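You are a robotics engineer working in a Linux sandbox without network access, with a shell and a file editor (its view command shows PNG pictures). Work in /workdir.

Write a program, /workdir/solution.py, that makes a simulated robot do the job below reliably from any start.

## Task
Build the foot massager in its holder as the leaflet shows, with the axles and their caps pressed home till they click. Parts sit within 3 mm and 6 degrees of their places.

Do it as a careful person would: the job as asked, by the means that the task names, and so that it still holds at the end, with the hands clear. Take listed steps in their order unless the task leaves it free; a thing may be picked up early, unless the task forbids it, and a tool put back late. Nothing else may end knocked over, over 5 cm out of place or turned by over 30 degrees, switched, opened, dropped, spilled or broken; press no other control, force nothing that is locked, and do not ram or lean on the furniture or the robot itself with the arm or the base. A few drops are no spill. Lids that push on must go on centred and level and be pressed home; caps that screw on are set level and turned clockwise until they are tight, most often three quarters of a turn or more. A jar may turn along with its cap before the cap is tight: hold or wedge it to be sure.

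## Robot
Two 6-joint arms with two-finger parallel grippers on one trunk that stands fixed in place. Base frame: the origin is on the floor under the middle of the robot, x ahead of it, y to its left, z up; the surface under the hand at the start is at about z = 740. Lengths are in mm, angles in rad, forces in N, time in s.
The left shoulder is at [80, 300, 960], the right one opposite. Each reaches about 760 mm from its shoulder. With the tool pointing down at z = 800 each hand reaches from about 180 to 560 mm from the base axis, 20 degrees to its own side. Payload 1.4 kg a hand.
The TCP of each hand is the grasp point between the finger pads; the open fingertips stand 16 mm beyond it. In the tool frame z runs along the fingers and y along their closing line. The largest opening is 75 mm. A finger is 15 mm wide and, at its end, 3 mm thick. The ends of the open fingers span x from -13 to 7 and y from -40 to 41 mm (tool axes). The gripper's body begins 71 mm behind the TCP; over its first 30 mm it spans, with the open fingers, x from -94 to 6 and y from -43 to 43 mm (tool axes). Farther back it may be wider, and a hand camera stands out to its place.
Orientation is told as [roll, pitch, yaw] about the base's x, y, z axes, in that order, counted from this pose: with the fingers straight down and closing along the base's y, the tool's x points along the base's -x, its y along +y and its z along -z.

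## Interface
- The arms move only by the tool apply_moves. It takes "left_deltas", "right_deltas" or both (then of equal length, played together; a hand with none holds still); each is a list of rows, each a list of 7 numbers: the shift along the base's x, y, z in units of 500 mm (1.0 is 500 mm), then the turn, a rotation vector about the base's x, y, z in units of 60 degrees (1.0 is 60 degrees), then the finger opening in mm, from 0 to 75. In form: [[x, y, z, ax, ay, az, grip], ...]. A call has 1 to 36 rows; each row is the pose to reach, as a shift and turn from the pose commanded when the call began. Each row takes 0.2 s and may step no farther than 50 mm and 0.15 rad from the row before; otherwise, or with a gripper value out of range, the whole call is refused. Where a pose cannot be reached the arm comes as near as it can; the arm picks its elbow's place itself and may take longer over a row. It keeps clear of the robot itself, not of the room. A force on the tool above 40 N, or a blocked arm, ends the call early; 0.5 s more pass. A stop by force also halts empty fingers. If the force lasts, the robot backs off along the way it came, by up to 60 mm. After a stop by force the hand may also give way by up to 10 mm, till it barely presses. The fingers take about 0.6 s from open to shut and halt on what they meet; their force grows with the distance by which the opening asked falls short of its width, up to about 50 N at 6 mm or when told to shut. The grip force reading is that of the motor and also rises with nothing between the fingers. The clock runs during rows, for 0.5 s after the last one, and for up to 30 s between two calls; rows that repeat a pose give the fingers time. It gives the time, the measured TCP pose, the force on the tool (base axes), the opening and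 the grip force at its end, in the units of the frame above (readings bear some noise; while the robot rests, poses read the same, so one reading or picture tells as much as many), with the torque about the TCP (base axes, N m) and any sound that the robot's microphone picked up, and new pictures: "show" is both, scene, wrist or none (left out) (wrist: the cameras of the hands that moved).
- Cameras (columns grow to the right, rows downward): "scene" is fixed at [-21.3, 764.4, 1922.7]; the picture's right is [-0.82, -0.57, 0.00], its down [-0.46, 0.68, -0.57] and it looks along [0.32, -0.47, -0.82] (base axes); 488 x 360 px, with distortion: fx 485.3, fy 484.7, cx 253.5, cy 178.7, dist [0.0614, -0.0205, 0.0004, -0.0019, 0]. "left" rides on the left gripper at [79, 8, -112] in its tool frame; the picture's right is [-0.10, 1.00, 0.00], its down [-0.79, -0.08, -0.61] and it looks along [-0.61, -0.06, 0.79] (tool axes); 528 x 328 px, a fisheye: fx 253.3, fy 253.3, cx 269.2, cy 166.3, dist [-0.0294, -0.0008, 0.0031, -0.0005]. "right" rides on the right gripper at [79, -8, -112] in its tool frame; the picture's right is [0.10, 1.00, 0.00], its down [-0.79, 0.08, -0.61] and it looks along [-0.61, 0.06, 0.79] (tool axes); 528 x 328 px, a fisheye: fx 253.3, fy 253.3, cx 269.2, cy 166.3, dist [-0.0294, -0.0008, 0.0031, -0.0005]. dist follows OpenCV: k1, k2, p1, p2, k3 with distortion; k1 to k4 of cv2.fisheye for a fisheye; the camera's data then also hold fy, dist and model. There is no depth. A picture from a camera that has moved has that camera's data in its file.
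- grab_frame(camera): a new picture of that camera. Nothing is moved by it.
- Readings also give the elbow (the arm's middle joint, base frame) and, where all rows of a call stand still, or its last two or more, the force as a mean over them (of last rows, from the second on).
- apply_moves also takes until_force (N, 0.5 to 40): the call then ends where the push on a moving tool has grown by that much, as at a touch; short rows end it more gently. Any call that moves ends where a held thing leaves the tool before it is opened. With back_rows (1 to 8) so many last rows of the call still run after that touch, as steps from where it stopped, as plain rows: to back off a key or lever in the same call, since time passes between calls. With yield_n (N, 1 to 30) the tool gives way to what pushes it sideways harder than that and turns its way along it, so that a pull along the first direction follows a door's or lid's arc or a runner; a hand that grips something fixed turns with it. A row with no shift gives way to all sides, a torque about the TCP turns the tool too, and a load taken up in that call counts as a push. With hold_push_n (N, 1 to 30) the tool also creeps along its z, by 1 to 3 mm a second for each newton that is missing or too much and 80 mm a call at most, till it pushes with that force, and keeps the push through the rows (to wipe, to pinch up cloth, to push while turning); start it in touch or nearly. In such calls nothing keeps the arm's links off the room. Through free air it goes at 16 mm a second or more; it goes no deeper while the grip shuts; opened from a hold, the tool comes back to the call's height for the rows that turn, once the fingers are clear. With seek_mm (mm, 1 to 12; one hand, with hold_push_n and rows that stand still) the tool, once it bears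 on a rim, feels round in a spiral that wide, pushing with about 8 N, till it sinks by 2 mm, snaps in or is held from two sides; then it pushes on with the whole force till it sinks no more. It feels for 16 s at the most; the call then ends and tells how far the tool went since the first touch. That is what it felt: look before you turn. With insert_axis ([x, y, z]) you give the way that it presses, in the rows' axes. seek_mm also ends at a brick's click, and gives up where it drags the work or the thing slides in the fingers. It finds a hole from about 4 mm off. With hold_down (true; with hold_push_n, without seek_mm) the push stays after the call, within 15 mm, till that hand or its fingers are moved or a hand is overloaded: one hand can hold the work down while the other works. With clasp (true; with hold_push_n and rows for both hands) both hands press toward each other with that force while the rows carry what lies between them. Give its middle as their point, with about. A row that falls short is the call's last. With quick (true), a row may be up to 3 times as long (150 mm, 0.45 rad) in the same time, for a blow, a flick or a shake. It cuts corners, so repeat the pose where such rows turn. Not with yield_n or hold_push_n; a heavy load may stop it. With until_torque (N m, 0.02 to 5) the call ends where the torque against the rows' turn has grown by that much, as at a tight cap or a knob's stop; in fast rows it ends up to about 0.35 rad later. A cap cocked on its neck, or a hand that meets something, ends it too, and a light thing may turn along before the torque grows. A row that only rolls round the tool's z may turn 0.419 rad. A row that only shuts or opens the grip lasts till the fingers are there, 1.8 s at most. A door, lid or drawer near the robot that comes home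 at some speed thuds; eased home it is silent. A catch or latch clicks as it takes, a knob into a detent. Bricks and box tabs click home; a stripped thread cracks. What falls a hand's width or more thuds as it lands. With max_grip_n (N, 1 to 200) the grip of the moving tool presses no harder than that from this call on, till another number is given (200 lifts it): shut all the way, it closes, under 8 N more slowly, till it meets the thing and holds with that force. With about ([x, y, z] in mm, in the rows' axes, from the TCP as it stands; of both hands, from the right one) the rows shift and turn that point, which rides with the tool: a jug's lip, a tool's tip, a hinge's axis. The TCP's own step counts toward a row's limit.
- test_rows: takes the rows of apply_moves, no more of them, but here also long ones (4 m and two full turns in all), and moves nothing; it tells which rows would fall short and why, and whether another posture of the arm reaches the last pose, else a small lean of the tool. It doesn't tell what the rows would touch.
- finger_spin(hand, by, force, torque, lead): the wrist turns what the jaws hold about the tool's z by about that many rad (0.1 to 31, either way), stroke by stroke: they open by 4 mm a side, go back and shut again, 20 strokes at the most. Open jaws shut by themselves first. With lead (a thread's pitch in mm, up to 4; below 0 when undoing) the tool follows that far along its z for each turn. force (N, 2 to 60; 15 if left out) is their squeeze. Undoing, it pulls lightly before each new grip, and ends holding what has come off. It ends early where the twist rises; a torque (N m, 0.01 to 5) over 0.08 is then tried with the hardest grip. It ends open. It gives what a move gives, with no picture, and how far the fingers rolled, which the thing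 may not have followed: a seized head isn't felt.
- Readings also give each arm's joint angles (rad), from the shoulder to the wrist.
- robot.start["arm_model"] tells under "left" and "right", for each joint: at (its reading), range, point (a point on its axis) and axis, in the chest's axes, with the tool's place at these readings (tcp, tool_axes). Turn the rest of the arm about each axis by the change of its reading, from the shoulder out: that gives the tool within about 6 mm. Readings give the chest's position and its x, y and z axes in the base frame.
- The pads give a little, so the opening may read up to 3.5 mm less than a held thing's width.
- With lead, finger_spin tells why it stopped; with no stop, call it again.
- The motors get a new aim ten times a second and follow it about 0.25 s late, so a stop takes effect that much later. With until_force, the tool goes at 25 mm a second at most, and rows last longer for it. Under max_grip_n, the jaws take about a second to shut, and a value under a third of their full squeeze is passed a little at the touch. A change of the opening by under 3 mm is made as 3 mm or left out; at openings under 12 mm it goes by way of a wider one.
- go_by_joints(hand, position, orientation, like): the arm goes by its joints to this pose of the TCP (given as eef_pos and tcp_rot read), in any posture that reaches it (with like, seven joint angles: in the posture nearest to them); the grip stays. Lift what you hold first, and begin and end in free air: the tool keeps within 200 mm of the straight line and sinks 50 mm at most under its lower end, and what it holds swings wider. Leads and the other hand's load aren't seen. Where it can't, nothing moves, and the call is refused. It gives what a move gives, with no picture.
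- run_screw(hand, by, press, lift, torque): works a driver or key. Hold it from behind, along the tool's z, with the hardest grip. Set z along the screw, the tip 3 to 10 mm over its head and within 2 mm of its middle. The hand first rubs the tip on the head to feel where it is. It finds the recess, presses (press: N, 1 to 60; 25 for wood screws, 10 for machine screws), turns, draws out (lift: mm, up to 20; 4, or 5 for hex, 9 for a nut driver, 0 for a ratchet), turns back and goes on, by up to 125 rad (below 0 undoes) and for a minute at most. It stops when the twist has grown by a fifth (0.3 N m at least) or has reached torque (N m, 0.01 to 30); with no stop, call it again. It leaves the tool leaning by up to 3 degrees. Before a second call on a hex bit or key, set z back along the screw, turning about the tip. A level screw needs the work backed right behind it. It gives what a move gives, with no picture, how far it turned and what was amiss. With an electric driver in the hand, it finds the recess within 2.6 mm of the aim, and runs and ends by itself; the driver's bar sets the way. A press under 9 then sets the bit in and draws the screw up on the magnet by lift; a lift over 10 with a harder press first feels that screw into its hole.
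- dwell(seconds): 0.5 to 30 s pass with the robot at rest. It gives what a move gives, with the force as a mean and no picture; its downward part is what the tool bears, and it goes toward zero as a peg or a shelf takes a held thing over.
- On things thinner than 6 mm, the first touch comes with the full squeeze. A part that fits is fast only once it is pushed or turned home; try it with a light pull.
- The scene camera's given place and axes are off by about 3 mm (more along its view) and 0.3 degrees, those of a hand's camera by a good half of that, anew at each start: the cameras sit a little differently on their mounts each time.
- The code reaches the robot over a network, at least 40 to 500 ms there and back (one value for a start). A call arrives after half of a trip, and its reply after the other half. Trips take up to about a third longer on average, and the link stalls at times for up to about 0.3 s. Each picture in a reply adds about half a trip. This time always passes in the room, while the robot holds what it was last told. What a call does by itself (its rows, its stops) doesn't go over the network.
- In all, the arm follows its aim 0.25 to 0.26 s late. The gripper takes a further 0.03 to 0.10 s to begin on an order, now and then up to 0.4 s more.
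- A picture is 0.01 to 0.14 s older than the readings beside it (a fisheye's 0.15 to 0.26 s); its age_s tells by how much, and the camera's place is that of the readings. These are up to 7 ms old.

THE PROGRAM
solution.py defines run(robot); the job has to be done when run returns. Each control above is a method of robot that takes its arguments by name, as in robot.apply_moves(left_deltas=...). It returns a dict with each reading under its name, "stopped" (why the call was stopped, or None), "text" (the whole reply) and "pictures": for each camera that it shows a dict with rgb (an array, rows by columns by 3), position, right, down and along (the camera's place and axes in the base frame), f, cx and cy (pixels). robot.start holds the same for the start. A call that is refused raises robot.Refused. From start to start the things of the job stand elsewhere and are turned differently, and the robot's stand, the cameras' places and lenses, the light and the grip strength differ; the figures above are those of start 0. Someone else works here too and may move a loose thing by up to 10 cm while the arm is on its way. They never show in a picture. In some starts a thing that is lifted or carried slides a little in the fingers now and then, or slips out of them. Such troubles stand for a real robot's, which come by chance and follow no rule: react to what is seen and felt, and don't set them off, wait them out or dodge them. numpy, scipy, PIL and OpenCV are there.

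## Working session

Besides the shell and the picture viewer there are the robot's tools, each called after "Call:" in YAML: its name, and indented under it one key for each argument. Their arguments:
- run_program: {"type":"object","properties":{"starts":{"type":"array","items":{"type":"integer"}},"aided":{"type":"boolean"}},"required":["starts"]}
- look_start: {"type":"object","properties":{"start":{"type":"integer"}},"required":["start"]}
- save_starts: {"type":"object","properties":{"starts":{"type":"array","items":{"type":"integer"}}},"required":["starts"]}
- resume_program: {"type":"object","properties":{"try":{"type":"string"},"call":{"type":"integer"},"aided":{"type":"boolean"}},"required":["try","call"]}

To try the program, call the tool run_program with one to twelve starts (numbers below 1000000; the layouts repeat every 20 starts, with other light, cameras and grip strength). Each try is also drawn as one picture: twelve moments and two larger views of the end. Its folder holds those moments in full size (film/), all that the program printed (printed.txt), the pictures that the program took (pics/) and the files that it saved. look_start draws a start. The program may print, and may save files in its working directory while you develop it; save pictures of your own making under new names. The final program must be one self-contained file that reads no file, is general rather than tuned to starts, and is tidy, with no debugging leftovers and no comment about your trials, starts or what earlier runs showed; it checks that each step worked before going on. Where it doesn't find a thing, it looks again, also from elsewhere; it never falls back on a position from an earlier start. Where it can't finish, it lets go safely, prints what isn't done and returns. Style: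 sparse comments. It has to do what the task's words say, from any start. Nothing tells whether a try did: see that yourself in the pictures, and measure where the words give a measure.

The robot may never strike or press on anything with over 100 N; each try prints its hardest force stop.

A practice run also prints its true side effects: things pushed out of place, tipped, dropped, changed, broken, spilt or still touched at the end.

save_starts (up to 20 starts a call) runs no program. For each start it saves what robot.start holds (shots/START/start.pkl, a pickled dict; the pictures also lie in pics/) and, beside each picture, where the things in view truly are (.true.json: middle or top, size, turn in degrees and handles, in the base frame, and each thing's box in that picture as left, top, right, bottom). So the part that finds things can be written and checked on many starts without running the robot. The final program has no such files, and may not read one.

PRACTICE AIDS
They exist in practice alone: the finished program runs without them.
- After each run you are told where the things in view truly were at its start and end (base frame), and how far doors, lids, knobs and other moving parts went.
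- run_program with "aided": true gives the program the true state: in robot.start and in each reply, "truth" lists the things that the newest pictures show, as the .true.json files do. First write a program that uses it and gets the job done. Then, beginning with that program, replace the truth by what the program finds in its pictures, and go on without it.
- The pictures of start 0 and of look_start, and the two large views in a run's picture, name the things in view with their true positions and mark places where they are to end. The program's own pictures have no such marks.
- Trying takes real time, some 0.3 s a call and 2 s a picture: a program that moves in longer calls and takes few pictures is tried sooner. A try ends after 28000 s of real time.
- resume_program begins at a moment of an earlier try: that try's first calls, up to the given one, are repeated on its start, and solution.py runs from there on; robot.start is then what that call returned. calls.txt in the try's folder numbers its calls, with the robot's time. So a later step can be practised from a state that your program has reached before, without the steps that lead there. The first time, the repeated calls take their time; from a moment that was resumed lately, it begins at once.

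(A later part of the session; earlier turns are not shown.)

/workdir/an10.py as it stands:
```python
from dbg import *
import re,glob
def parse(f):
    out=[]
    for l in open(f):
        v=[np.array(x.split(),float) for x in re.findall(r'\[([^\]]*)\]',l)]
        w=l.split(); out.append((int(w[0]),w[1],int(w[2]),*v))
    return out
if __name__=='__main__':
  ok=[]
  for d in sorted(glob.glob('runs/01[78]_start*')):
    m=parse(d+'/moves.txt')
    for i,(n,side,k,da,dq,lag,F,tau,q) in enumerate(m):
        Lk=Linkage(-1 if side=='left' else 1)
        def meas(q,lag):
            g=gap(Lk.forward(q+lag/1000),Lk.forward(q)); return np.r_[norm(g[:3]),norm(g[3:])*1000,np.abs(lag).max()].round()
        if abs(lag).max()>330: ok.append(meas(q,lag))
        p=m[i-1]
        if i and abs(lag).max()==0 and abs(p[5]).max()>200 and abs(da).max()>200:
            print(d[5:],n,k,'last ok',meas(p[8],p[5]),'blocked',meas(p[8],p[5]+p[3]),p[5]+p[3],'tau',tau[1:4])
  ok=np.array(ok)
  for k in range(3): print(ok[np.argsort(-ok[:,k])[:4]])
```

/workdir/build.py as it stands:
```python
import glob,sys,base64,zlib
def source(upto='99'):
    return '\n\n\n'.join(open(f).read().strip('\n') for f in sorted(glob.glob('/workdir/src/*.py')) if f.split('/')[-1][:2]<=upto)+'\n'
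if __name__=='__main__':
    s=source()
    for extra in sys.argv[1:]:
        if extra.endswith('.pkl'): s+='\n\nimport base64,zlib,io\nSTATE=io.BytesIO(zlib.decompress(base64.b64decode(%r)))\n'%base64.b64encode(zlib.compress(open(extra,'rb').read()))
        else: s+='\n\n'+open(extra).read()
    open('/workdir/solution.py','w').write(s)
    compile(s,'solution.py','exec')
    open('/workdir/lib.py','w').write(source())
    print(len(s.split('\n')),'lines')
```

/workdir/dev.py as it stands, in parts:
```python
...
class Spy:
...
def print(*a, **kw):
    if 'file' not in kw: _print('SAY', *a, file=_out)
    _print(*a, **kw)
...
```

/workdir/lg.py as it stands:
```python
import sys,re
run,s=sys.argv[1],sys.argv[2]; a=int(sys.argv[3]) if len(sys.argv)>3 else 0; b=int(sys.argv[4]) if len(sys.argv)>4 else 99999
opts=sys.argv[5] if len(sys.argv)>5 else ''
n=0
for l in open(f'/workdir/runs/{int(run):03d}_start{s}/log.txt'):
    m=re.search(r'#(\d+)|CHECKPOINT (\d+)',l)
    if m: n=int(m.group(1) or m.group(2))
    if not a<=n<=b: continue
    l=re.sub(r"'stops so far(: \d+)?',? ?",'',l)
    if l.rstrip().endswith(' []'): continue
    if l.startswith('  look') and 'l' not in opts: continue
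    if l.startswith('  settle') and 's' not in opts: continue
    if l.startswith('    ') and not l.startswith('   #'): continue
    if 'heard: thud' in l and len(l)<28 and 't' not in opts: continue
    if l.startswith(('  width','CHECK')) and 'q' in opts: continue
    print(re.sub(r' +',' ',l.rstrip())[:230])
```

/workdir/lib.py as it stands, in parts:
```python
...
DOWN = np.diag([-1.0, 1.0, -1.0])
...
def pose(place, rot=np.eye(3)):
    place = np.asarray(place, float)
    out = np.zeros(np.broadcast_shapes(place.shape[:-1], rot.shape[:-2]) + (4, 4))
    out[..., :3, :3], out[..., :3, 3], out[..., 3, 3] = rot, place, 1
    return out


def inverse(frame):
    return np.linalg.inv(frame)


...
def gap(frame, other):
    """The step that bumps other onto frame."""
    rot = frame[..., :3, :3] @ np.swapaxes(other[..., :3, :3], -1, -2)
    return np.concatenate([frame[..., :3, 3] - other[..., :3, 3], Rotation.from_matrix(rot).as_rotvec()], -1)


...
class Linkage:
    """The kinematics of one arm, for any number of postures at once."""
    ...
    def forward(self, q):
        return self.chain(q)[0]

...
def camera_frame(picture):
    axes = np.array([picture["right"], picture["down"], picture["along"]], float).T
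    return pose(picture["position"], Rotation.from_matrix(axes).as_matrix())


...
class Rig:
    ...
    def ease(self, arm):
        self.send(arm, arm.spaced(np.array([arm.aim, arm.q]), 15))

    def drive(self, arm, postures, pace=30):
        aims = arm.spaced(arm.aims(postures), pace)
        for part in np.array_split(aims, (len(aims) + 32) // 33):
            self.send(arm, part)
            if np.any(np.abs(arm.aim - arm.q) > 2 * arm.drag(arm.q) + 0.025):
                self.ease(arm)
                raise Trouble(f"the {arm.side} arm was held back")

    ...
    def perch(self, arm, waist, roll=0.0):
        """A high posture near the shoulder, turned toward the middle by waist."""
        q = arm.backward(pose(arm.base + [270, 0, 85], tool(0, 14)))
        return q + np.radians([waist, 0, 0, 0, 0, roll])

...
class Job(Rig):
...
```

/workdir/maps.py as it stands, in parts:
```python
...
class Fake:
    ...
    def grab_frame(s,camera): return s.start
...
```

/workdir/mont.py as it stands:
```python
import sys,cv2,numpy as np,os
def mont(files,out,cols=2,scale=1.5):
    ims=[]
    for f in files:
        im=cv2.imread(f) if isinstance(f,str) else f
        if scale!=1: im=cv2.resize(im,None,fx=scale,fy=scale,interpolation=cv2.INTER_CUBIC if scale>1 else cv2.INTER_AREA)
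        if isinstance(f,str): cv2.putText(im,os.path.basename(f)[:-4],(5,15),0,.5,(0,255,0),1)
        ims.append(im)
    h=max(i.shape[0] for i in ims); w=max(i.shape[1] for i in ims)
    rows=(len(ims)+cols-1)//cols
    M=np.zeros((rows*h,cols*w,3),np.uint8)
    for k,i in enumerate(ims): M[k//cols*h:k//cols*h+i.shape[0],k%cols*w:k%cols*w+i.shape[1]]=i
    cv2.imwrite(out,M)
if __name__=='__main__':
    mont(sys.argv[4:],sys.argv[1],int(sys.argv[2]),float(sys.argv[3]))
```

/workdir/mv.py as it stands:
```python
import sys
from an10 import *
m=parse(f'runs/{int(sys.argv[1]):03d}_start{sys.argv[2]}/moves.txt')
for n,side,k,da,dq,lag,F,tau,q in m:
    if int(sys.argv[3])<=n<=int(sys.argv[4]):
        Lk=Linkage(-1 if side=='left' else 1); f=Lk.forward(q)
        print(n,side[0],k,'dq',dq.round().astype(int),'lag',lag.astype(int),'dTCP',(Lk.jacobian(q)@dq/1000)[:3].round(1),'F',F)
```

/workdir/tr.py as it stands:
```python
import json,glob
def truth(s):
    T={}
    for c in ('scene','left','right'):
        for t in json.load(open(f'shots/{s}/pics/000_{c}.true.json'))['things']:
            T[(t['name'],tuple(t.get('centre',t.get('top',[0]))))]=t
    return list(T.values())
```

```bash
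cd /workdir && for s in 28 30 31 32 33; do echo == $s; python3 lg.py 26 $s 0 2000 qs | awk '/PLAN.*the cap at/{n++} {if(n>0 && /PLAN.*the (end|ribbed|knobbed|axle|middle)/) n=0; if(n>0) print}' | grep -E "dipped|pressed|trued|PLAN|Trying" | cut -c1-120; done
```

```text
== 28
PLAN #652 the cap at 201 mm over hole 3 left [ 453. -181. 740.] [ 0.48 -0.52 -0.71]
 dipped #675 [-0.3 -0.3 -8. ] [1.2 0.2] F [-0.9 1.2 0.8]
 dipped #677 [-0.5 -0.3 -7.4] [1.1 0.4] F [-0.9 1.2 0.8]
 pressed #681 True [32] [-1.7 0.2 -8.3] [-0.1 0.9] 0.8 F [0.3 0.5 0.1]
PLAN #686 the cap at 201 mm over hole 2 left [ 256. -260. 740.] [ 0.16 -0.62 -0.77]
 dipped #711 [-1.4 -0.9 -8. ] [-0.5 -0.7] F [0.4 0.3 1. ]
 trued #715 2 [ 0.1 -1.2] F [ 0.7 -0.5 -0.1]
 dipped #715 [ 0.1 -1.2 -7.2] [ 0.1 -1.2] F [ 0.7 -0.5 -0.1]
 pressed #719 True [30] [ 0.9 -1. -8.6] [ 0.9 -1. ] 0.7 F [ 1.8 -1.1 0.7]
PLAN #724 the cap at 201 mm over hole 1 right [ 496. -242. 740.] [ 0.62 -0.34 -0.71]
 dipped #744 [-0.6 -0.4 -8. ] [-0. 0.4] F [-4.4 -3.6 1.2]
 dipped #746 [-0.9 -0.2 -7.3] [-0.3 0.4] F [-4.4 -3.6 1.2]
 pressed #749 True [30] [-2.2 -1. -7.5] [-1.6 -0.4] 0.6 F [1.4 0.6 0.9]
== 30
PLAN #630 the cap at 201 mm over hole 3 right [319. -31. 740.] [-0.13 0.7 -0.71]
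 dipped #651 [ 0.4 -3.3 -1.5] [ 1.5 -1.3] F [-2.9 -2.3 2.8]
 dipped #663 [ 2.2 -2.6 -2.1] [ 2.9 -2.7] F [-4.8 -4.9 2.6]
 dipped #675 [ 0.8 -2.3 -1.4] [ 1.7 -5.1] F [-4.4 -3.7 1.9]
 dipped #697 [-0. -3.2 -2.7] [ 0.9 -7.6] F [-4.2 -4.3 4. ]
SAY Trying again: the cap at 201 mm over hole 3 does not go on.
 dipped #716 [ 2.1 -4.9 -1.5] [ 2.7 -12.1] F [-6.1 -2.1 2.9]
 dipped #728 [-0. -0.7 -7.3] [ 1.3 -9.6] F [-2.7 -0.7 -0.5]
 trued #737 7 [ 0.6 -0.7] F [-1.5 -1.1 -1.1]
 dipped #737 [ 0.6 -0.7 -7.1] [ 0.6 -0.7] F [-1.5 -1.1 -1.1]
 pressed #741 True [30] [ 2. 0.7 -9. ] [2. 0.7] 0.3 F [1.3 0.3 0. ]
 trued #744 1 [0.7 0.1] F [-0.9 0.2 -2.5]
PLAN #747 the cap at 201 mm over hole 2 right [ 477. -540. 740.] [ 0.29 -0.64 -0.71]
 dipped #769 [ 0.5 0.1 -7.5] [-0.7 0.2] F [-2.6 -1.6 0.4]
 dipped #771 [ 1. 0.7 -7.6] [-0.3 0.6] F [-2.6 -1.6 0.4]
 pressed #775 True [30] [ 2.5 1. -8.1] [1.2 0.9] 1.1 F [ 0. 0.3 -1.2]
 trued #782 5 [ 0.6 -1.2] F [-1.8 0.6 -3.1]
PLAN #785 the cap at 201 mm over hole 1 right [ 569. -271. 740.] [ 0.16 0.47 -0.87]
 dipped #807 [ 1.1 -1.5 -8.2] [-0. -1.6] F [-5. -1.1 0.1]
 trued #810 1 [ 0.5 -0.9] F [-1.2 -1.1 -0.2]
 dipped #810 [ 0.5 -0.9 -7.4] [ 0.5 -0.9] F [-1.2 -1.1 -0.2]
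 pressed #814 True [34] [-0.1 -0.5 -8.1] [-0.1 -0.5] 0.5 F [2.1 0.5 2.3]
 trued #830 14 [-1.1 -2. ] F [-1.5 0.1 -2.2]
== 31
PLAN #674 the cap at 201 mm over hole 3 left [369. 74. 740.] [-0.1 -0.7 -0.71]
 dipped #698 [-0.2 -1.9 -8.3] [ 0.4 -3.5] F [-2.1 1.3 2.3]
 trued #703 3 [-0.1 -0.9] F [1.2 0. 0.8]
 dipped #704 [-0. -0.7 -7.3] [-0. -0.7] F [-1.3 0.4 0.5]
 pressed #708 True [34] [ 0.3 -0.4 -8.5] [ 0.3 -0.4] 0.2 F [-0.8 -0.1 -0.3]
 trued #711 1 [ 0.1 -1.2] F [ 1.9 0. -1. ]
PLAN #714 the cap at 201 mm over hole 2 left [323. 128. 740.] [-0.1 -0.7 -0.71]
 dipped #735 [ 0.1 -0.3 -5.5] [-0.1 -0.9] F [-2.3 -0.3 -0.2]
 dipped #738 [-0.7 1. -7.6] [-0.8 0.3] F [-2.9 0.2 -0.7]
 pressed #742 True [32] [-0.3 1.4 -8.9] [-0.4 0.7] 1.5 F [-1.1 -0.3 -0.7]
PLAN #747 the cap at 201 mm over hole 1 left [412. 194. 740.] [ 0.7 -0.06 -0.71]
 dipped #768 [-0.2 0.4 -8. ] [-0.4 -0.6] F [-3. 1.4 -0.4]
 trued #771 1 [-0.8 -0. ] F [ 0.9 -0.4 -0.7]
 dipped #772 [-0.4 0. -7.9] [-0.4 0. ] F [-4.3 0.1 0.4]
 pressed #776 True [34] [-0.6 -0.2 -8.9] [-0.6 -0.2] 0.4 F [-2.3 0.8 -2.1]
== 32
PLAN #931 the cap at 201 mm over hole 3 right [ 430. -408. 740.] [ 0.27 -0.65 -0.71]
 dipped #952 [ 0.6 -1.2 -7.8] [-1.8 -0.1] F [-0.8 -0.4 1.8]
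 trued #956 2 [ 0.6 -0.3] F [1.1 0.6 1. ]
 dipped #958 [ 0.9 -0.3 -8.1] [ 0.9 -0.3] F [-6.3 -1.9 0. ]
 pressed #962 True [32] [ 0.7 -0.5 -8.9] [ 0.7 -0.5] 0.4 F [-1.9 0. -1.2]
 trued #965 1 [ 0.8 -0.6] F [ 0.9 0.9 -0.3]
PLAN #968 the cap at 201 mm over hole 2 right [ 533. -373. 740.] [ 0.65 0.29 -0.71]
 dipped #993 [ 0.8 -0.7 -6.8] [-0.3 -0.6] F [-2.8 1. 0.8]
 dipped #995 [ 0.7 -0.6 -7.1] [-0.4 -0.8] F [-2.8 1. 0.8]
 pressed #999 True [30] [ 1.2 -0.8 -8.4] [ 0. -1.] 1.1 F [-0.8 -0.3 1.1]
 trued #1004 3 [-1. -0.8] F [ 1.5 0.5 -0.2]
PLAN #1007 the cap at 201 mm over hole 1 right [ 385. -329. 740.] [ 0.28 -0.65 -0.71]
 dipped #1042 [ 0.9 -0.8 -7.8] [ 1.1 -1.7] F [-2.6 -1.5 0.5]
 trued #1049 5 [ 0.6 -0.5] F [ 0.2 0.3 -0.4]
 dipped #1049 [ 0.6 -0.5 -7.9] [ 0.6 -0.5] F [ 0.2 0.3 -0.4]
 pressed #1053 True [30] [ 0.2 -2. -9.2] [ 0.2 -2. ] 0.2 F [-3.2 -0.7 -0.1]
 trued #1060 5 [ 0.3 -0.5] F [2.9 0.8 0. ]
== 33
PLAN #678 the cap at 201 mm over hole 3 right [ 645. -351. 740.] [ 0.66 -0.26 -0.71]
 dipped #700 [-0.2 -1.2 -8. ] [ 1.3 -0.3] F [-1.6 -1.4 2.3]
 trued #703 1 [ 0.2 -0.4] F [0.8 0.2 0.3]
 dipped #703 [ 0.2 -0.4 -7.6] [ 0.2 -0.4] F [0.8 0.2 0.3]
 pressed #707 True [30] [-0.1 -0.9 -9.4] [-0.1 -0.9] 0.9 F [ 1. -0.1 0.9]
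 trued #711 2 [-0.4 -0.9] F [1.6 1.1 0.1]
PLAN #714 the cap at 201 mm over hole 2 right [ 412. -473. 740.] [ 0.63 0.32 -0.71]
 dipped #737 [ 2.8 -2. -3.9] [ 2.1 -0.9] F [-5.5 -1.8 4.5]
 dipped #758 [ 0.1 -0.4 -6.9] [ 0.3 -1.5] F [-2.3 -0.6 -0.5]
 trued #761 1 [-0.6 0.6] F [-2.8 -0.4 -1.4]
 dipped #761 [-0.6 0.6 -8. ] [-0.6 0.6] F [-2.8 -0.4 -1.4]
 pressed #765 True [34] [-1.3 -0. -9.7] [-1.3 -0. ] 1.8 F [-1.8 1.1 -1. ]
 trued #774 7 [ 0.2 -1.2] F [ 1.3 1.1 -1.2]
PLAN #777 the cap at 201 mm over hole 1 right [ 282. -182. 740.] [-0.07 0.7 -0.71]
 dipped #806 [-0.7 -1.6 -8.4] [-0.9 -3. ] F [-2.2 -1. 1.6]
 trued #813 5 [ 0.1 -0.8] F [2.4 1.1 1.6]
 dipped #813 [ 0.1 -0.8 -7.9] [ 0.1 -0.8] F [2.4 1.1 1.6]
 pressed #817 True [32] [-0.6 -1.4 -9.7] [-0.6 -1.4] 0.4 F [ 0.6 -0.3 0.3]
 trued #821 2 [ 0. -0.1] F [ 1.3 -1.2 0.4]
```

```bash
cd /workdir && python3 mv.py 26 30 640 730 | cut -c1-170; python3 lg.py 26 30 640 730 ls | grep -v registered | cut -c1-170
```

```text
640 l 18 dq [  696   478  -333 -1020  -496  -909] lag [  4  20 -18 -29 -13 -18] dTCP [  69.5 -500.9  121.2] F [-5.5  1.7 -3.2]
641 l 1 dq [-2 -2  2 -3  0 -1] lag [ 2  2 -2  3  0  1] dTCP [0.3 1.2 0.9] F [-1.  -0.3 -0.7]
644 r 4 dq [  11  -37  130 -109   11   10] lag [  4 -38  27 -31  15  14] dTCP [ -6.1  -0.1 -18.4] F [4.9 3.  1.9]
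645 r 1 dq [ 0  0  4 -6 -2 -2] lag [ 0  0 -4  5  2  2] dTCP [ 0.3  0.3 -0.8] F [ 0.1 -1.  -0.2]
648 r 5 dq [-1 -1  0  7  7  6] lag [1 1 0 0 1 2] dTCP [-0.5 -2.3  0. ] F [-0.6 -0.2 -0.6]
649 r 6 dq [ 1 21  2 -4  1  1] lag [-1 33 -2  4 -1 -1] dTCP [ 0.7  1.2 -9.4] F [-3.8 -2.9  0.8]
650 r 2 dq [-1  4 -4  0  3  0] lag [ 0 39  2  4 -4 -1] dTCP [ 1.3 -0.2 -0.2] F [-4.8 -3.7  2.2]
651 r 2 dq [ 0  6 -6 -1  5  0] lag [ 0 42  7  5 -9 -1] dTCP [ 1.7  0.2 -0.5] F [-2.9 -2.3  2.8]
654 r 7 dq [ -6  -6 -61  69 -18  10] lag [ -9 -28  -9  17 -15  16] dTCP [-2.1 -1.  16.1] F [-0.9 -0.4 -2.9]
657 r 2 dq [ -4 -18  54 -59   8 -21] lag [-10 -38  23 -27  17 -14] dTCP [ 1.3 -3.2 -5. ] F [4.6 3.7 1.9]
658 r 1 dq [ 2  0  2 -3 -2  0] lag [-2  0 -2  3  2  0] dTCP [-0.2  1.4 -0.3] F [-1.4 -0.1  0.4]
661 r 6 dq [ 1 20  3 -4  1  0] lag [-1 33 -3  4 -1  0] dTCP [ 0.6  1.  -9.4] F [-2.9 -1.9  1.2]
662 r 1 dq [ 0  4 -4  0  2  1] lag [-2 38  2  3 -3 -2] dTCP [1.  0.5 0. ] F [-5.2 -3.5  1. ]
663 r 2 dq [ 0  7 -5 -2  5  0] lag [-2 40  7  5 -8 -2] dTCP [ 1.6  0.3 -0.7] F [-4.8 -4.9  2.6]
666 r 7 dq [ -8  -6 -43  60 -21  -3] lag [-10 -32 -21  20 -14   5] dTCP [-3.3 -2.4 10.7] F [-0.3  0.4 -2.5]
669 r 3 dq [ -3 -30  53 -66   6 -21] lag [-10 -35  19 -25  16 -12] dTCP [ 1.9 -2.2  1.4] F [3.5 4.9 1. ]
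670 r 1 dq [ 3  2  2 -3 -1  2] lag [-3 -2 -2  3  1 -2] dTCP [-0.3  1.5 -1.2] F [ 1.   0.1 -1.1]
673 r 5 dq [ 1  0  0  0  4 19] lag [-1  0  0  0  0  1] dTCP [0.1 0.6 0.4] F [-1.1 -1.5 -2.1]
674 r 6 dq [ 1 21  2 -4  0  0] lag [-1 32 -2  4  0  0] dTCP [ 0.7  1.1 -9.5] F [-4.  -4.4  1. ]
675 r 2 dq [-1  7 -7 -1  5  0] lag [ 0 34  5  5 -5  0] dTCP [ 2.1 -0.1 -0.3] F [-4.4 -3.7  1.9]
678 r 3 dq [ -6  11 -59  68 -13  -1] lag [-11  18 -24  28 -16   2] dTCP [-1.3 -1.6  8.4] F [-4.6 -2.5 -2.2]
681 r 3 dq [ -2 -36  48 -58   3 -12] lag [ -7 -35  24 -26  19 -16] dTCP [ 0.7 -1.4  4.9] F [4.4 4.4 2.4]
682 r 1 dq [ 2  1  2 -2 -1  2] lag [-2 -1 -2  2  1 -2] dTCP [-0.4  1.  -1.2] F [-0.8 -1.1 -0.8]
685 r 5 dq [ 1 12  0 16 18 18] lag [-1 -8  0 -6 -2  1] dTCP [-1.1 -3.2 -5.8] F [ 0.3 -0.3 -0.6]
686 r 5 dq [  2   0   0  -3 -11   0] lag [-2 -8  0 -3  6  0] dTCP [-0.4  2.8  0. ] F [-0.5 -1.2 -0.8]
687 r 5 dq [ 2  0 -2  1 16 13] lag [-2 -7  2 -1 -1  1] dTCP [ 0.8 -1.   1.4] F [-0.7  0.1 -1.2]
688 r 5 dq [ -7  -4   2  -1 -27 -19] lag [ 0 -4 -2  1 10  4] dTCP [-0.8  0.4 -0.3] F [ 0.  -0.4 -0.8]
689 r 5 dq [ 0  0 -2  0  9  8] lag [ 0 -6  1  0  1  1] dTCP [ 0.9 -0.9  0.9] F [-0.2  0.5  0.3]
692 r 5 dq [ 0 -3  0  0  2  0] lag [ 0 -3  0  0  1  0] dTCP [ 0.  -0.5  1.4] F [-0.9 -1.3 -0.9]
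693 r 6 dq [ 1 17  3 -4  0  0] lag [-1 32 -3  4  0  0] dTCP [ 0.5  1.1 -8.3] F [-3.7 -3.5  0.8]
694 r 1 dq [1 2 0 0 2 1] lag [-2 39 -3  5 -2 -1] dTCP [ 0.1  0.2 -0.5] F [-5.8 -2.9  3.1]
695 r 1 dq [-1  1  1 -3  3  0] lag [-1 45 -4  7 -5 -1] dTCP [ 0.6 -0.4 -0.1] F [-4.5 -3.9  2.8]
696 r 1 dq [ 1  3 -2 -4  6  0] lag [ -3  49  -2  11 -10  -2] dTCP [ 1.1  0.4 -0.1] F [-4.6 -2.6  2.6]
697 r 1 dq [-2  5 -4 -2  4 -2] lag [ -1  50   2  13 -14   0] dTCP [ 1.9 -0.4 -0.3] F [-4.2 -4.3  4. ]
700 r 4 dq [ -5  15 -78  82 -18  12] lag [ -8  16 -11  18 -16  15] dTCP [-0.9  0.6 11.6] F [-2.5 -1.7 -1.2]
701 r 5 dq [  -1   17 -175  163    0   -3] lag [ -7  26 -25  27  -1   0] dTCP [-4.  -3.3 36.9] F [-4.6 -4.3 -4. ]
702 r 15 dq [ -317   -84   206  -196 -1150 -1464] lag [ -8  20  19 -21 -18 -23] dTCP [20.9 -2.9 49.2] F [-1.4  0.8  1.5]
703 l 23 dq [ 366 -250  419  600  463 2597] lag [  8 -29  13  23  13  19] dTCP [-150.2   31.4  -80.7] F [ 3.9 -3.1  0.8]
704 l 1 dq [-2  2 -2  2 -1  5] lag [ 2 -2  2 -2  1 -5] dTCP [ 0.6  0.3 -0.2] F [0.  0.5 0.2]
707 r 5 dq [ -2  -2  74 -92   0 -15] lag [ -9 -30  24 -31  -2 -10] dTCP [  4.3  -0.2 -15.9] F [5.  1.4 1.5]
708 r 1 dq [ 0  1  7 -9  0  2] lag [ 0 -1 -7  9  0 -2] dTCP [ 0.4  0.4 -1.9] F [-0.5  0.  -0.7]
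711 r 5 dq [ 2  0  0 -2  0 20] lag [-2  0  0  2  3  0] dTCP [-0.7  1.2  0.3] F [0.6 0.7 0.7]
712 r 5 dq [ 2  0  0  0 18 17] lag [-2  0  0  0 -7 -2] dTCP [ 0.5 -1.4 -1. ] F [-2.   0.  -1.6]
713 r 6 dq [ 0 19  4 -4 -1  1] lag [ 1 34 -4  4  1 -1] dTCP [ 0.7  0.2 -9.1] F [-4.5 -1.2  1.7]
714 r 2 dq [ 0  2 -2  0 -1  0] lag [ 0 42 -2  3  2 -1] dTCP [ 0.2  0.4 -0.1] F [-3.2 -1.2  2.6]
715 r 2 dq [ 2  3 -1 -4 -1  0] lag [-1 49 -1  8  3 -1] dTCP [ 0.8  1.1 -0.7] F [-4.8 -0.9  3.4]
716 r 1 dq [ -2  12 -14  -1  -6   0] lag [ 0 45 12  8  8 -1] dTCP [ 3.2  1.1 -0.1] F [-6.1 -2.1  2.9]
719 r 4 dq [  8   6 -68  78   9   1] lag [  5  22 -13  17  12   0] dTCP [-3.1  1.6 12.8] F [-5.2 -2.8 -2.5]
722 r 3 dq [ -2 -42  71 -72   0   0] lag [ -2 -33  25 -33  -2  -1] dTCP [-1.7 -1.3  0.5] F [5.1 1.  2.2]
723 r 1 dq [ 1  2  2 -5  0  0] lag [-1 -2 -2  5  0  0] dTCP [ 0.4  0.5 -1.2] F [-0.1 -0.8 -0.3]
726 r 7 dq [-1 26  3 -5 -1  0] lag [ 1 26 -3  5  1 -1] dTCP [  1.4   0.3 -11.7] F [-4.1 -0.1  0.1]
727 r 1 dq [0 0 0 0 0 0] lag [ 1 30 -3  5  2 -1] dTCP [-0.   0.1 -0.1] F [-1.1 -0.4  0.5]
728 r 1 dq [ 0  7  2  0 -1  0] lag [ 1 26 -4  5  3  0] dTCP [-0.1  0.2 -3.4] F [-2.7 -0.7 -0.5]
 look #643 right moved [ 0.5 0.9 -0.3] 0.34deg sup 579900000098050890340 load [ 6.8 -3.8 17.1] [-40. 0.5 -40.6] 0.95 0.7s
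 look #643 left moved [0.9 0.9 0.6] 0.24deg sup 57990000000980050890340 0.7s
 look #647 right moved [ 0.3 -1.3 -1. ] 0.32deg sup 5799000004098557890040 load [ 6.9 -3.8 17. ] [-40. 0.4 -40.6] 0.90 0.7s
 look #647 left moved [0.6 1.1 0.2] 0.13deg sup 57990000040985057890040 0.7s
 settle #648 1 1 calls [-0.7 -1.9 -0.2 -0.2 0.2 0. ] -> [-0.1 0.7 -0.5 0.1 0.1 0.6]
 dipped #651 [ 0.4 -3.3 -1.5] [ 1.5 -1.3] F [-2.9 -2.3 2.8]
 look #653 right moved [-1.5 -0.1 0.3] 0.22deg sup 7789330005088559890340 load [ 6.7 -3.7 17.1] [-40. 0.5 -40.6] 0.89 0.7s
 look #653 left moved [0.5 0.8 0.2] 0.13deg sup 77893300050885059890340 0.8s
 look #656 right moved [ 0.3 0.7 -0.9] 0.14deg sup 5999000003098555890340 load [ 7. -3.7 16.7] [-40. 0.5 -40.6] 0.93 0.8s
 look #656 left moved [0.5 0.8 0.2] 0.14deg sup 59990000030985055890340 0.9s
 look #660 right moved [-0.3 0.6 -0.8] 0.19deg sup 6899000004088457890340 load [ 6.9 -3.7 16.9] [-39.9 0.5 -40.7] 0.85 0.7s
 look #660 left moved [0.5 0.8 0.2] 0.14deg sup 68990000040884057890340 0.7s
 settle #660 0 0 calls [ 0.7 0. -0. 0.4 0.2 0. ] -> [ 0.7 0. -0. 0.4 0.2 0. ]
 dipped #663 [ 2.2 -2.6 -2.1] [ 2.9 -2.7] F [-4.8 -4.9 2.6]
 look #665 right moved [-1.1 -1.1 0.9] 0.22deg sup 7889340004088568890040 load [ 6.8 -3.7 16.9] [-39.9 0.6 -40.7] 0.85 0.7s
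 look #665 left moved [0.5 0.6 0.2] 0.11deg sup 78893400040885068890040 0.8s
 look #668 right moved [ 0.4 0.9 -1.8] 0.24deg sup 6899000004098556890040 load [ 6.9 -3.7 16.9] [-39.9 0.6 -40.7] 0.94 0.7s
 look #668 left moved [0.5 0.7 0.3] 0.12deg sup 68990000040985056890040 0.7s
 look #672 right moved [0.2 0. 0.2] 0.06deg sup 589900300588557890040 load [ 6.9 -3.8 17. ] [-40. 0.6 -40.6] 0.88 0.7s
 look #672 left moved [0.6 0.8 0.3] 0.14deg sup 58990030050885057890040 0.8s
 settle #673 1 1 calls [0.7 0.4 0.3 0.4 0.1 0. ] -> [ 0.3 0.3 -0.2 -0.1 0.5 0.9]
 dipped #675 [ 0.8 -2.3 -1.4] [ 1.7 -5.1] F [-4.4 -3.7 1.9]
 look #677 right moved [-1.1 0.1 0. ] 0.24deg sup 6889340004088568890040 load [ 6.9 -3.7 16.8] [-40. 0.6 -40.6] 0.89 0.8s
 look #677 left moved [0.5 0.7 0.5] 0.14deg sup 68893400040885068890040 0.8s
 look #680 right moved [ 0. 0. -0.8] 0.18deg sup 6899000004098556890040 load [ 6.9 -3.8 16.9] [-40. 0.6 -40.6] 0.97 0.7s
 look #680 left moved [0.4 0.7 0.5] 0.14deg sup 68990000040985056890040 0.7s
 look #684 right moved [-0. 0.9 -0.1] 0.17deg sup 589900000588556890040 load [ 6.9 -3.8 16.9] [-40. 0.5 -40.6] 0.85 0.7s
 look #684 left moved [0.5 0.7 0.4] 0.13deg sup 58990000050885056890040 0.7s
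 settle #689 5 5 calls [-0.6 -2.9 -1.8 -0.1 0.4 0. ] -> [-0.4 -0.2 2.3 -0.2 -0.2 1.2]
 look #691 right moved [-0.6 0.5 -0.4] 0.14deg sup 6899000005088557890040 load [ 6.9 -3.8 16.9] [-40. 0.6 -40.6] 0.89 0.7s
 look #691 left moved [0.5 0.7 0.4] 0.13deg sup 68990000050885057890040 0.7s
 settle #692 1 1 calls [ 0.2 -0.6 2.7 -0. -0.3 0. ] -> [ 0.1 -0.2 1.2 -0. -0.1 0.1]
 dipped #697 [-0. -3.2 -2.7] [ 0.9 -7.6] F [-4.2 -4.3 4. ]
 look #699 right moved [-1.6 -1.2 0.7] 0.37deg sup 6899240005098768780040 load [ 6.9 -3.8 16.9] [-40. 0.6 -40.6] 0.93 0.7s
 look #699 left moved [-3.7 2.6 1.9] 0.55deg sup 68992400050987068780040 0.7s
SAY Trying again: the cap at 201 mm over hole 3 does not go on.
CHECKPOINT 701 clock 1198.7 wall 1782 cpu 114
 look #706 right moved [ 0.6 -0.3 -0.1] 0.32deg sup 99900000833083 load [ 6.8 -3.8 16.8] [-39.9 0.7 -40.7] 0.80 0.6s
 look #706 left moved [-0.8 -1. -1.5] 0.16deg sup 9990000000080303080030 0.6s
 look #710 right moved [-0.7 0.7 -0.7] 0.14deg sup 99900000833083 load [ 6.8 -3.8 16.7] [-39.8 0.7 -40.8] 0.80 0.5s
 look #710 left moved [-0.1 -0.5 -0.2] 0.09deg sup 9990000000080303080030 0.5s
 settle #712 2 2 calls [-0.7 0.1 -1.1 0.2 1. -0. ] -> [-0. 0.2 -0.5 0.3 0. 1.8]
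 dipped #716 [ 2.1 -4.9 -1.5] [ 2.7 -12.1] F [-6.1 -2.1 2.9]
 look #718 right moved [-3.3 -2.8 -0.1] 1.09deg sup 99800000632063 load [ 6.7 -3.8 16.8] [-39.8 0.7 -40.8] 0.65 0.5s
 look #718 left moved [-0.3 -0.4 -0.2] 0.11deg sup 9980000000060302060030 0.6s
 look #721 right moved [ 3.1 0.8 -0. ] 1.12deg sup 99900000733093 load [ 6.9 -3.7 16.8] [-39.8 0.7 -40.8] 0.70 0.6s
 look #721 left moved [-0.4 -0.6 -0.2] 0.07deg sup 9990000000070303090030 0.6s
 look #725 right moved [ 0.2 -1. -2.2] 0.43deg sup 99900000733093 load [ 7. -3.7 16.6] [-39.8 0.7 -40.8] 0.75 0.5s
 look #725 left moved [-0.3 -0.5 -0.1] 0.08deg sup 9990000000070303090030 0.6s
 settle #725 0 0 calls [ 0.2 0.5 -0. 0.1 -0.1 0. ] -> [ 0.2 0.5 -0. 0.1 -0.1 0. ]
 dipped #728 [-0. -0.7 -7.3] [ 1.3 -9.6] F [-2.7 -0.7 -0.5]
 look #730 right moved [ 1. 1.3 -0.4] 0.34deg sup 999000035403093 load [ 6.8 -3.7 16.7] [-39.8 0.7 -40.8] 0.55 0.6s
 look #730 left moved [-0.4 -0.5 -0.2] 0.07deg sup 9990000003050403090030 0.6s
```

```bash
cd /workdir && sed -n 300,303p runs/026_start30/moves.txt; cat an10.py | head -30; ls runs/026_start30/pics | tail -5; cat runs/026_start30/pics/$(ls runs/026_start30/pics | grep left.json | tail -1); sed -n 640,648p runs/026_start30/calls.txt | cut -c1-200; ls *.py | tr '\n' ' '
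```

```text
411 right 7 daim [ -11.2   50.6 -260.6  253.7   -0.6   -1. ] dq [  -5.1   31.3 -255.6  235.7   -0.2   -1.1] lag [-6. 14. -5. 18. -0. -0.] F [-5.5 -1.8 -3.1] tau [-0.4  -0.78 -1.98 -1.52  0.11 -0.08] q [ 0.36  0.32  1.28  0.91  1.21 -0.47]
413 left 15 daim [-1132.3  -182.7  -407.3   969.2  -453.7 -1052.2] dq [-1130.8  -159.2  -383.1   944.3  -440.7 -1041.7] lag [ -2. -21. -26.  27. -15. -12.] F [ 0.5 -0.1 -3.1] tau [-0.   -0.76 -0.68  0.1  -0.   -0.08] q [-0.44 -0.04  1.59  1.34  1.57 -0.01]
414 right 15 daim [  759.4   185.    739.8 -1104.8   -72.7    95.4] dq [  746.6   183.1   710.2 -1061.    -57.9    78.1] lag [  6.  16.  26. -29. -15.  17.] F [0.2 1.3 2.2] tau [-0.13  1.12  1.13  0.5   0.05  0.05] q [ 1.1   0.5   1.99 -0.14  1.15 -0.39]
416 right 5 daim [ -27.4  158.4   33.6 -199.9   -6.2  -53. ] dq [ -13.3  153.1   37.2 -196.4   -7.7  -22.6] lag [ -7.  21.  22. -33. -13. -13.] F [-0.5  0.6  1.9] tau [-0.24  0.84  0.6   0.23  0.09 -0.1 ] q [ 1.09  0.65  2.03 -0.34  1.15 -0.41]
from dbg import *
import re,glob
def parse(f):
    out=[]
    for l in open(f):
        v=[np.array(x.split(),float) for x in re.findall(r'\[([^\]]*)\]',l)]
        w=l.split(); out.append((int(w[0]),w[1],int(w[2]),*v))
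    return out
if __name__=='__main__':
  ok=[]
  for d in sorted(glob.glob('runs/01[78]_start*')):
    m=parse(d+'/moves.txt')
    for i,(n,side,k,da,dq,lag,F,tau,q) in enumerate(m):
        Lk=Linkage(-1 if side=='left' else 1)
        def meas(q,lag):
            g=gap(Lk.forward(q+lag/1000),Lk.forward(q)); return np.r_[norm(g[:3]),norm(g[3:])*1000,np.abs(lag).max()].round()
        if abs(lag).max()>330: ok.append(meas(q,lag))
        p=m[i-1]
        if i and abs(lag).max()==0 and abs(p[5]).max()>200 and abs(da).max()>200:
            print(d[5:],n,k,'last ok',meas(p[8],p[5]),'blocked',meas(p[8],p[5]+p[3]),p[5]+p[3],'tau',tau[1:4])
  ok=np.array(ok)
  for k in range(3): print(ok[np.argsort(-ok[:,k])[:4]])
868_right.png
869_left.json
869_left.png
890_right.json
890_right.png
{"position": [262.9, 7.0, 1078.2], "right": [-0.4221, 0.6037, -0.6763], "down": [0.3718, 0.7957, 0.4781], "along": [0.8268, -0.0497, -0.5604], "f": 253.3, "cx": 269.2, "cy": 166.3, "fy": 253.3, "dist": [-0.0294, -0.0008, 0.0031, -0.0005], "model": "fisheye", "age_s": 0.184}640 1130.9 s apply_moves
641 1132.0 s apply_moves
642 1132.1 s grab_frame
643 1132.3 s grab_frame
644 1134.8 s apply_moves
645 1135.8 s apply_moves
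646 1136.0 s grab_frame
647 1136.2 s grab_frame
648 1138.6 s apply_moves
an1.py an10.py an11.py an12.py an13.py an14.py an15.py an2.py an3.py an4.py an5.py an6.py an6b.py an7.py an8.py an9.py build.py cam.py crop.py dbg.py dev.py diag.py diag2.py dry.py exp1.py exp2.py exp3.py exp4.py exp5.py exp6.py exp7.py exp8.py fit0.py hand0.py kin.py lg.py lib.py maps.py mont.py mv.py off.py probe_base.py rect.py snaps.py solution.py t1.py t10.py t11.py t12.py t2.py t3.py t4.py t5.py t6.py t7.py t8.py t9.py tr.py 
```

```bash
cd /workdir && cat > exp9.py <<'EOF'
def run(robot):
    spy = Spy(robot); job = Job(spy); out = []
    def note(tag):
        for arm in job.arms:
            o = spy.last
            g = spy.grab_frame(camera=arm.side); p = g["pictures"][arm.side]
            rot = Rotation.from_euler("xyz", o[arm.side + "_tcp_rot"]).as_matrix()
            rd = pose(o[arm.side + "_eef_pos"], rot @ DOWN)
            out.append((tag, arm.side, rd, np.array(o[arm.side + "_joint angles"]), camera_frame(p), arm.camera, {k: v for k, v in g.items() if k not in ('pictures', 'truth')}))
    note('start')
    for k, (waist, roll) in enumerate(((10, 0), (25, 70), (-15, -70), (-30, 0))):
        arm = job.arms[k % 2]
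        job.drive(arm, np.linspace(arm.angles, job.perch(arm, waist, roll), 10), 40)
        note('moved%d' % k)
        job.ease(arm)
        note('eased%d' % k)
    pickle.dump((out, {k: v for k, v in robot.start.items() if k != 'pictures'}), open('noise.pkl', 'wb'))
EOF
python3 build.py dev.py exp9.py
```

```text
2143 lines
```

Call:
run_program:
  starts: [30]
  aided: true

```text
start 30: the program ran to its end; ended at 18 s after 26 calls; force stops 0; side effects: none; picture: runs/027_start30/film.png
truly, at the start (base frame, mm): ribbed roller middle [454.0, 170.0, 761.0], turned 142.0 degrees; knobbed roller middle [297.0, -142.0, 761.0], turned -135.0 degrees; ribbed roller middle [581.0, -113.0, 761.0], turned 43.0 degrees; knobbed roller middle [687.0, -321.0, 761.0], turned -73.0 degrees; ribbed roller middle [548.0, 1.0, 761.0], turned 176.0 degrees; knobbed roller middle [391.0, 240.0, 761.0], turned 147.0 degrees; middle rail middle [386.0, -388.0, 747.0], turned 84.0 degrees; knobbed roller middle [309.0, -452.0, 761.0], turned -141.0 degrees; ribbed roller middle [611.0, 146.0, 761.0], turned -29.0 degrees; knobbed roller middle [303.0, -556.0, 761.0], turned -84.0 degrees; ribbed roller middle [477.0, -408.0, 761.0], turned -31.0 degrees; knobbed roller middle [533.0, 84.0, 761.0], turned 52.0 degrees; ribbed roller middle [466.0, 22.0, 761.0], turned -71.0 degrees; end board middle [325.0, 77.0, 749.0], turned -112.0 degrees; wooden axle middle [575.0, -348.0, 860.0], turned -86.0 degrees; wooden axle middle [579.0, -396.0, 860.0], turned -86.0 degrees
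truly, at the end (base frame, mm): ribbed roller middle [454.0, 170.0, 761.0], turned 142.0 degrees; knobbed roller middle [297.0, -142.0, 761.0], turned -135.0 degrees; ribbed roller middle [581.0, -113.0, 761.0], turned 43.0 degrees; knobbed roller middle [687.0, -321.0, 761.0], turned -73.0 degrees; ribbed roller middle [548.0, 1.0, 761.0], turned 176.0 degrees; knobbed roller middle [391.0, 240.0, 761.0], turned 147.0 degrees; middle rail middle [386.0, -388.0, 747.0], turned 84.0 degrees; knobbed roller middle [309.0, -452.0, 761.0], turned -141.0 degrees; ribbed roller middle [611.0, 146.0, 761.0], turned -29.0 degrees; knobbed roller middle [303.0, -556.0, 761.0], turned -84.0 degrees; ribbed roller middle [477.0, -408.0, 761.0], turned -31.0 degrees; knobbed roller middle [533.0, 84.0, 761.0], turned 52.0 degrees; ribbed roller middle [466.0, 22.0, 761.0], turned -71.0 degrees; end board middle [325.0, 77.0, 749.0], turned -112.0 degrees; wooden axle middle [575.0, -348.0, 860.0], turned -86.0 degrees; wooden axle middle [579.0, -396.0, 860.0], turned -86.0 degrees
```

```bash
cd /workdir && cat > an16.py <<'EOF'
from dbg import *
np.set_printoptions(precision=2, suppress=True, linewidth=200)
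out, start = pickle.load(open('runs/027_start30/noise.pkl','rb'))
print(out[0][6].keys())
for tag, side, rd, q, cam, off, g in out:
    Lk = Linkage(-1 if side=='left' else 1); fk = Lk.forward(np.delete(q,2)); pc = cam@inverse(off)
    k=np.array([1,1,1,1000,1000,1000])
    print(tag, side[0], 'read-fk', gap(rd,fk)*k, ' pic-read', gap(pc,rd)*k, ' pic-fk', gap(pc,fk)*k)
EOF
python3 an16.py
```

```text
dict_keys(['stopped', 'text', 'taken'])
start l read-fk [-0.15 -0.34 -0.23  0.53  0.06 -0.08]  pic-read [ 0.03  0.11  0.02 -0.14 -0.2   0.38]  pic-fk [-0.12 -0.22 -0.21  0.39 -0.15  0.3 ]
start r read-fk [-0.38  0.13  0.   -0.54  0.15  0.8 ]  pic-read [ 0.14  0.2  -0.04 -0.35  0.49  0.49]  pic-fk [-0.24  0.32 -0.04 -0.89  0.64  1.29]
moved0 l read-fk [-0.09  0.54 -0.4   0.26  2.59 -0.05]  pic-read [-0.02  0.45  0.07  1.92 -2.08 -2.3 ]  pic-fk [-0.11  0.99 -0.33  2.18  0.5  -2.34]
moved0 r read-fk [-0.36  0.04  0.   -0.54  0.15 -0.2 ]  pic-read [-0.05  0.09 -0.04 -0.34  0.45  0.44]  pic-fk [-0.41  0.13 -0.04 -0.88  0.6   0.24]
eased0 l read-fk [-0.24 -0.35 -0.39 -1.28  0.82 -1.2 ]  pic-read [-0.03  0.45  0.04  0.92 -0.83  1.25]  pic-fk [-0.27  0.1  -0.35 -0.36 -0.    0.05]
eased0 r read-fk [-0.36  0.04  0.   -0.54  0.15 -0.2 ]  pic-read [-0.05  0.09 -0.04 -0.35  0.45  0.37]  pic-fk [-0.41  0.13 -0.04 -0.89  0.6   0.17]
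moved1 l read-fk [-0.24 -0.35 -0.39 -1.28  0.82 -1.2 ]  pic-read [-0.03  0.46  0.04  0.86 -0.82  1.41]  pic-fk [-0.27  0.11 -0.35 -0.42  0.01  0.22]
moved1 r read-fk [ 0.3   0.12  0.2  -0.34 -0.41 -0.44]  pic-read [ 0.59  0.52 -0.29  1.6   0.25 -8.51]  pic-fk [ 0.89  0.63 -0.09  1.25 -0.16 -8.95]
eased1 l read-fk [-0.24 -0.35 -0.39 -1.28  0.82 -1.2 ]  pic-read [-0.03  0.46  0.04  0.86 -0.78  1.42]  pic-fk [-0.27  0.11 -0.35 -0.42  0.05  0.23]
eased1 r read-fk [ 0.38 -0.12  0.23  0.21 -1.67  0.32]  pic-read [ 0.24  0.33 -0.11 -0.78  0.76 -0.23]  pic-fk [ 0.62  0.21  0.12 -0.56 -0.91  0.09]
moved2 l read-fk [ 0.03 -0.05  0.4  -0.44 -1.61  0.53]  pic-read [ 1.    0.98  0.48  0.67 -1.88 -7.24]  pic-fk [ 1.03  0.93  0.88  0.22 -3.49 -6.72]
moved2 r read-fk [ 0.41 -0.09  0.24  0.43 -1.56 -0.65]  pic-read [ 0.27  0.47 -0.01 -0.64  0.6   0.07]  pic-fk [ 0.68  0.38  0.23 -0.21 -0.96 -0.58]
eased2 l read-fk [-0.11 -0.24  0.43 -1.07 -0.38 -0.2 ]  pic-read [ 0.61  0.7   0.23 -0.36 -2.51  0.22]  pic-fk [ 0.5   0.46  0.66 -1.42 -2.89  0.02]
eased2 r read-fk [ 0.41  0.01  0.34  0.43 -1.56 -0.65]  pic-read [ 0.28  0.38 -0.1  -0.59  0.49  0.18]  pic-fk [ 0.69  0.39  0.24 -0.16 -1.07 -0.47]
moved3 l read-fk [-0.11 -0.24  0.33 -1.07 -0.38 -0.2 ]  pic-read [ 0.61  0.7   0.33 -0.36 -2.45  0.27]  pic-fk [ 0.49  0.46  0.66 -1.43 -2.84  0.07]
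moved3 r read-fk [-0.06 -0.05  0.01 -0.42 -0.2  -1.01]  pic-read [ 0.19 -0.29 -0.57 -2.15  1.26  8.15]  pic-fk [ 0.13 -0.34 -0.56 -2.57  1.06  7.15]
eased3 l read-fk [-0.11 -0.24  0.33 -1.07 -0.38 -0.2 ]  pic-read [ 0.61  0.7   0.33 -0.4  -2.39  0.37]  pic-fk [ 0.49  0.46  0.66 -1.47 -2.77  0.17]
eased3 r read-fk [-0.07  0.12  0.49  0.04 -1.68 -0.88]  pic-read [ 0.34 -0.01 -0.6  -0.91 -0.13  1.29]  pic-fk [ 0.27  0.11 -0.11 -0.87 -1.81  0.41]
```

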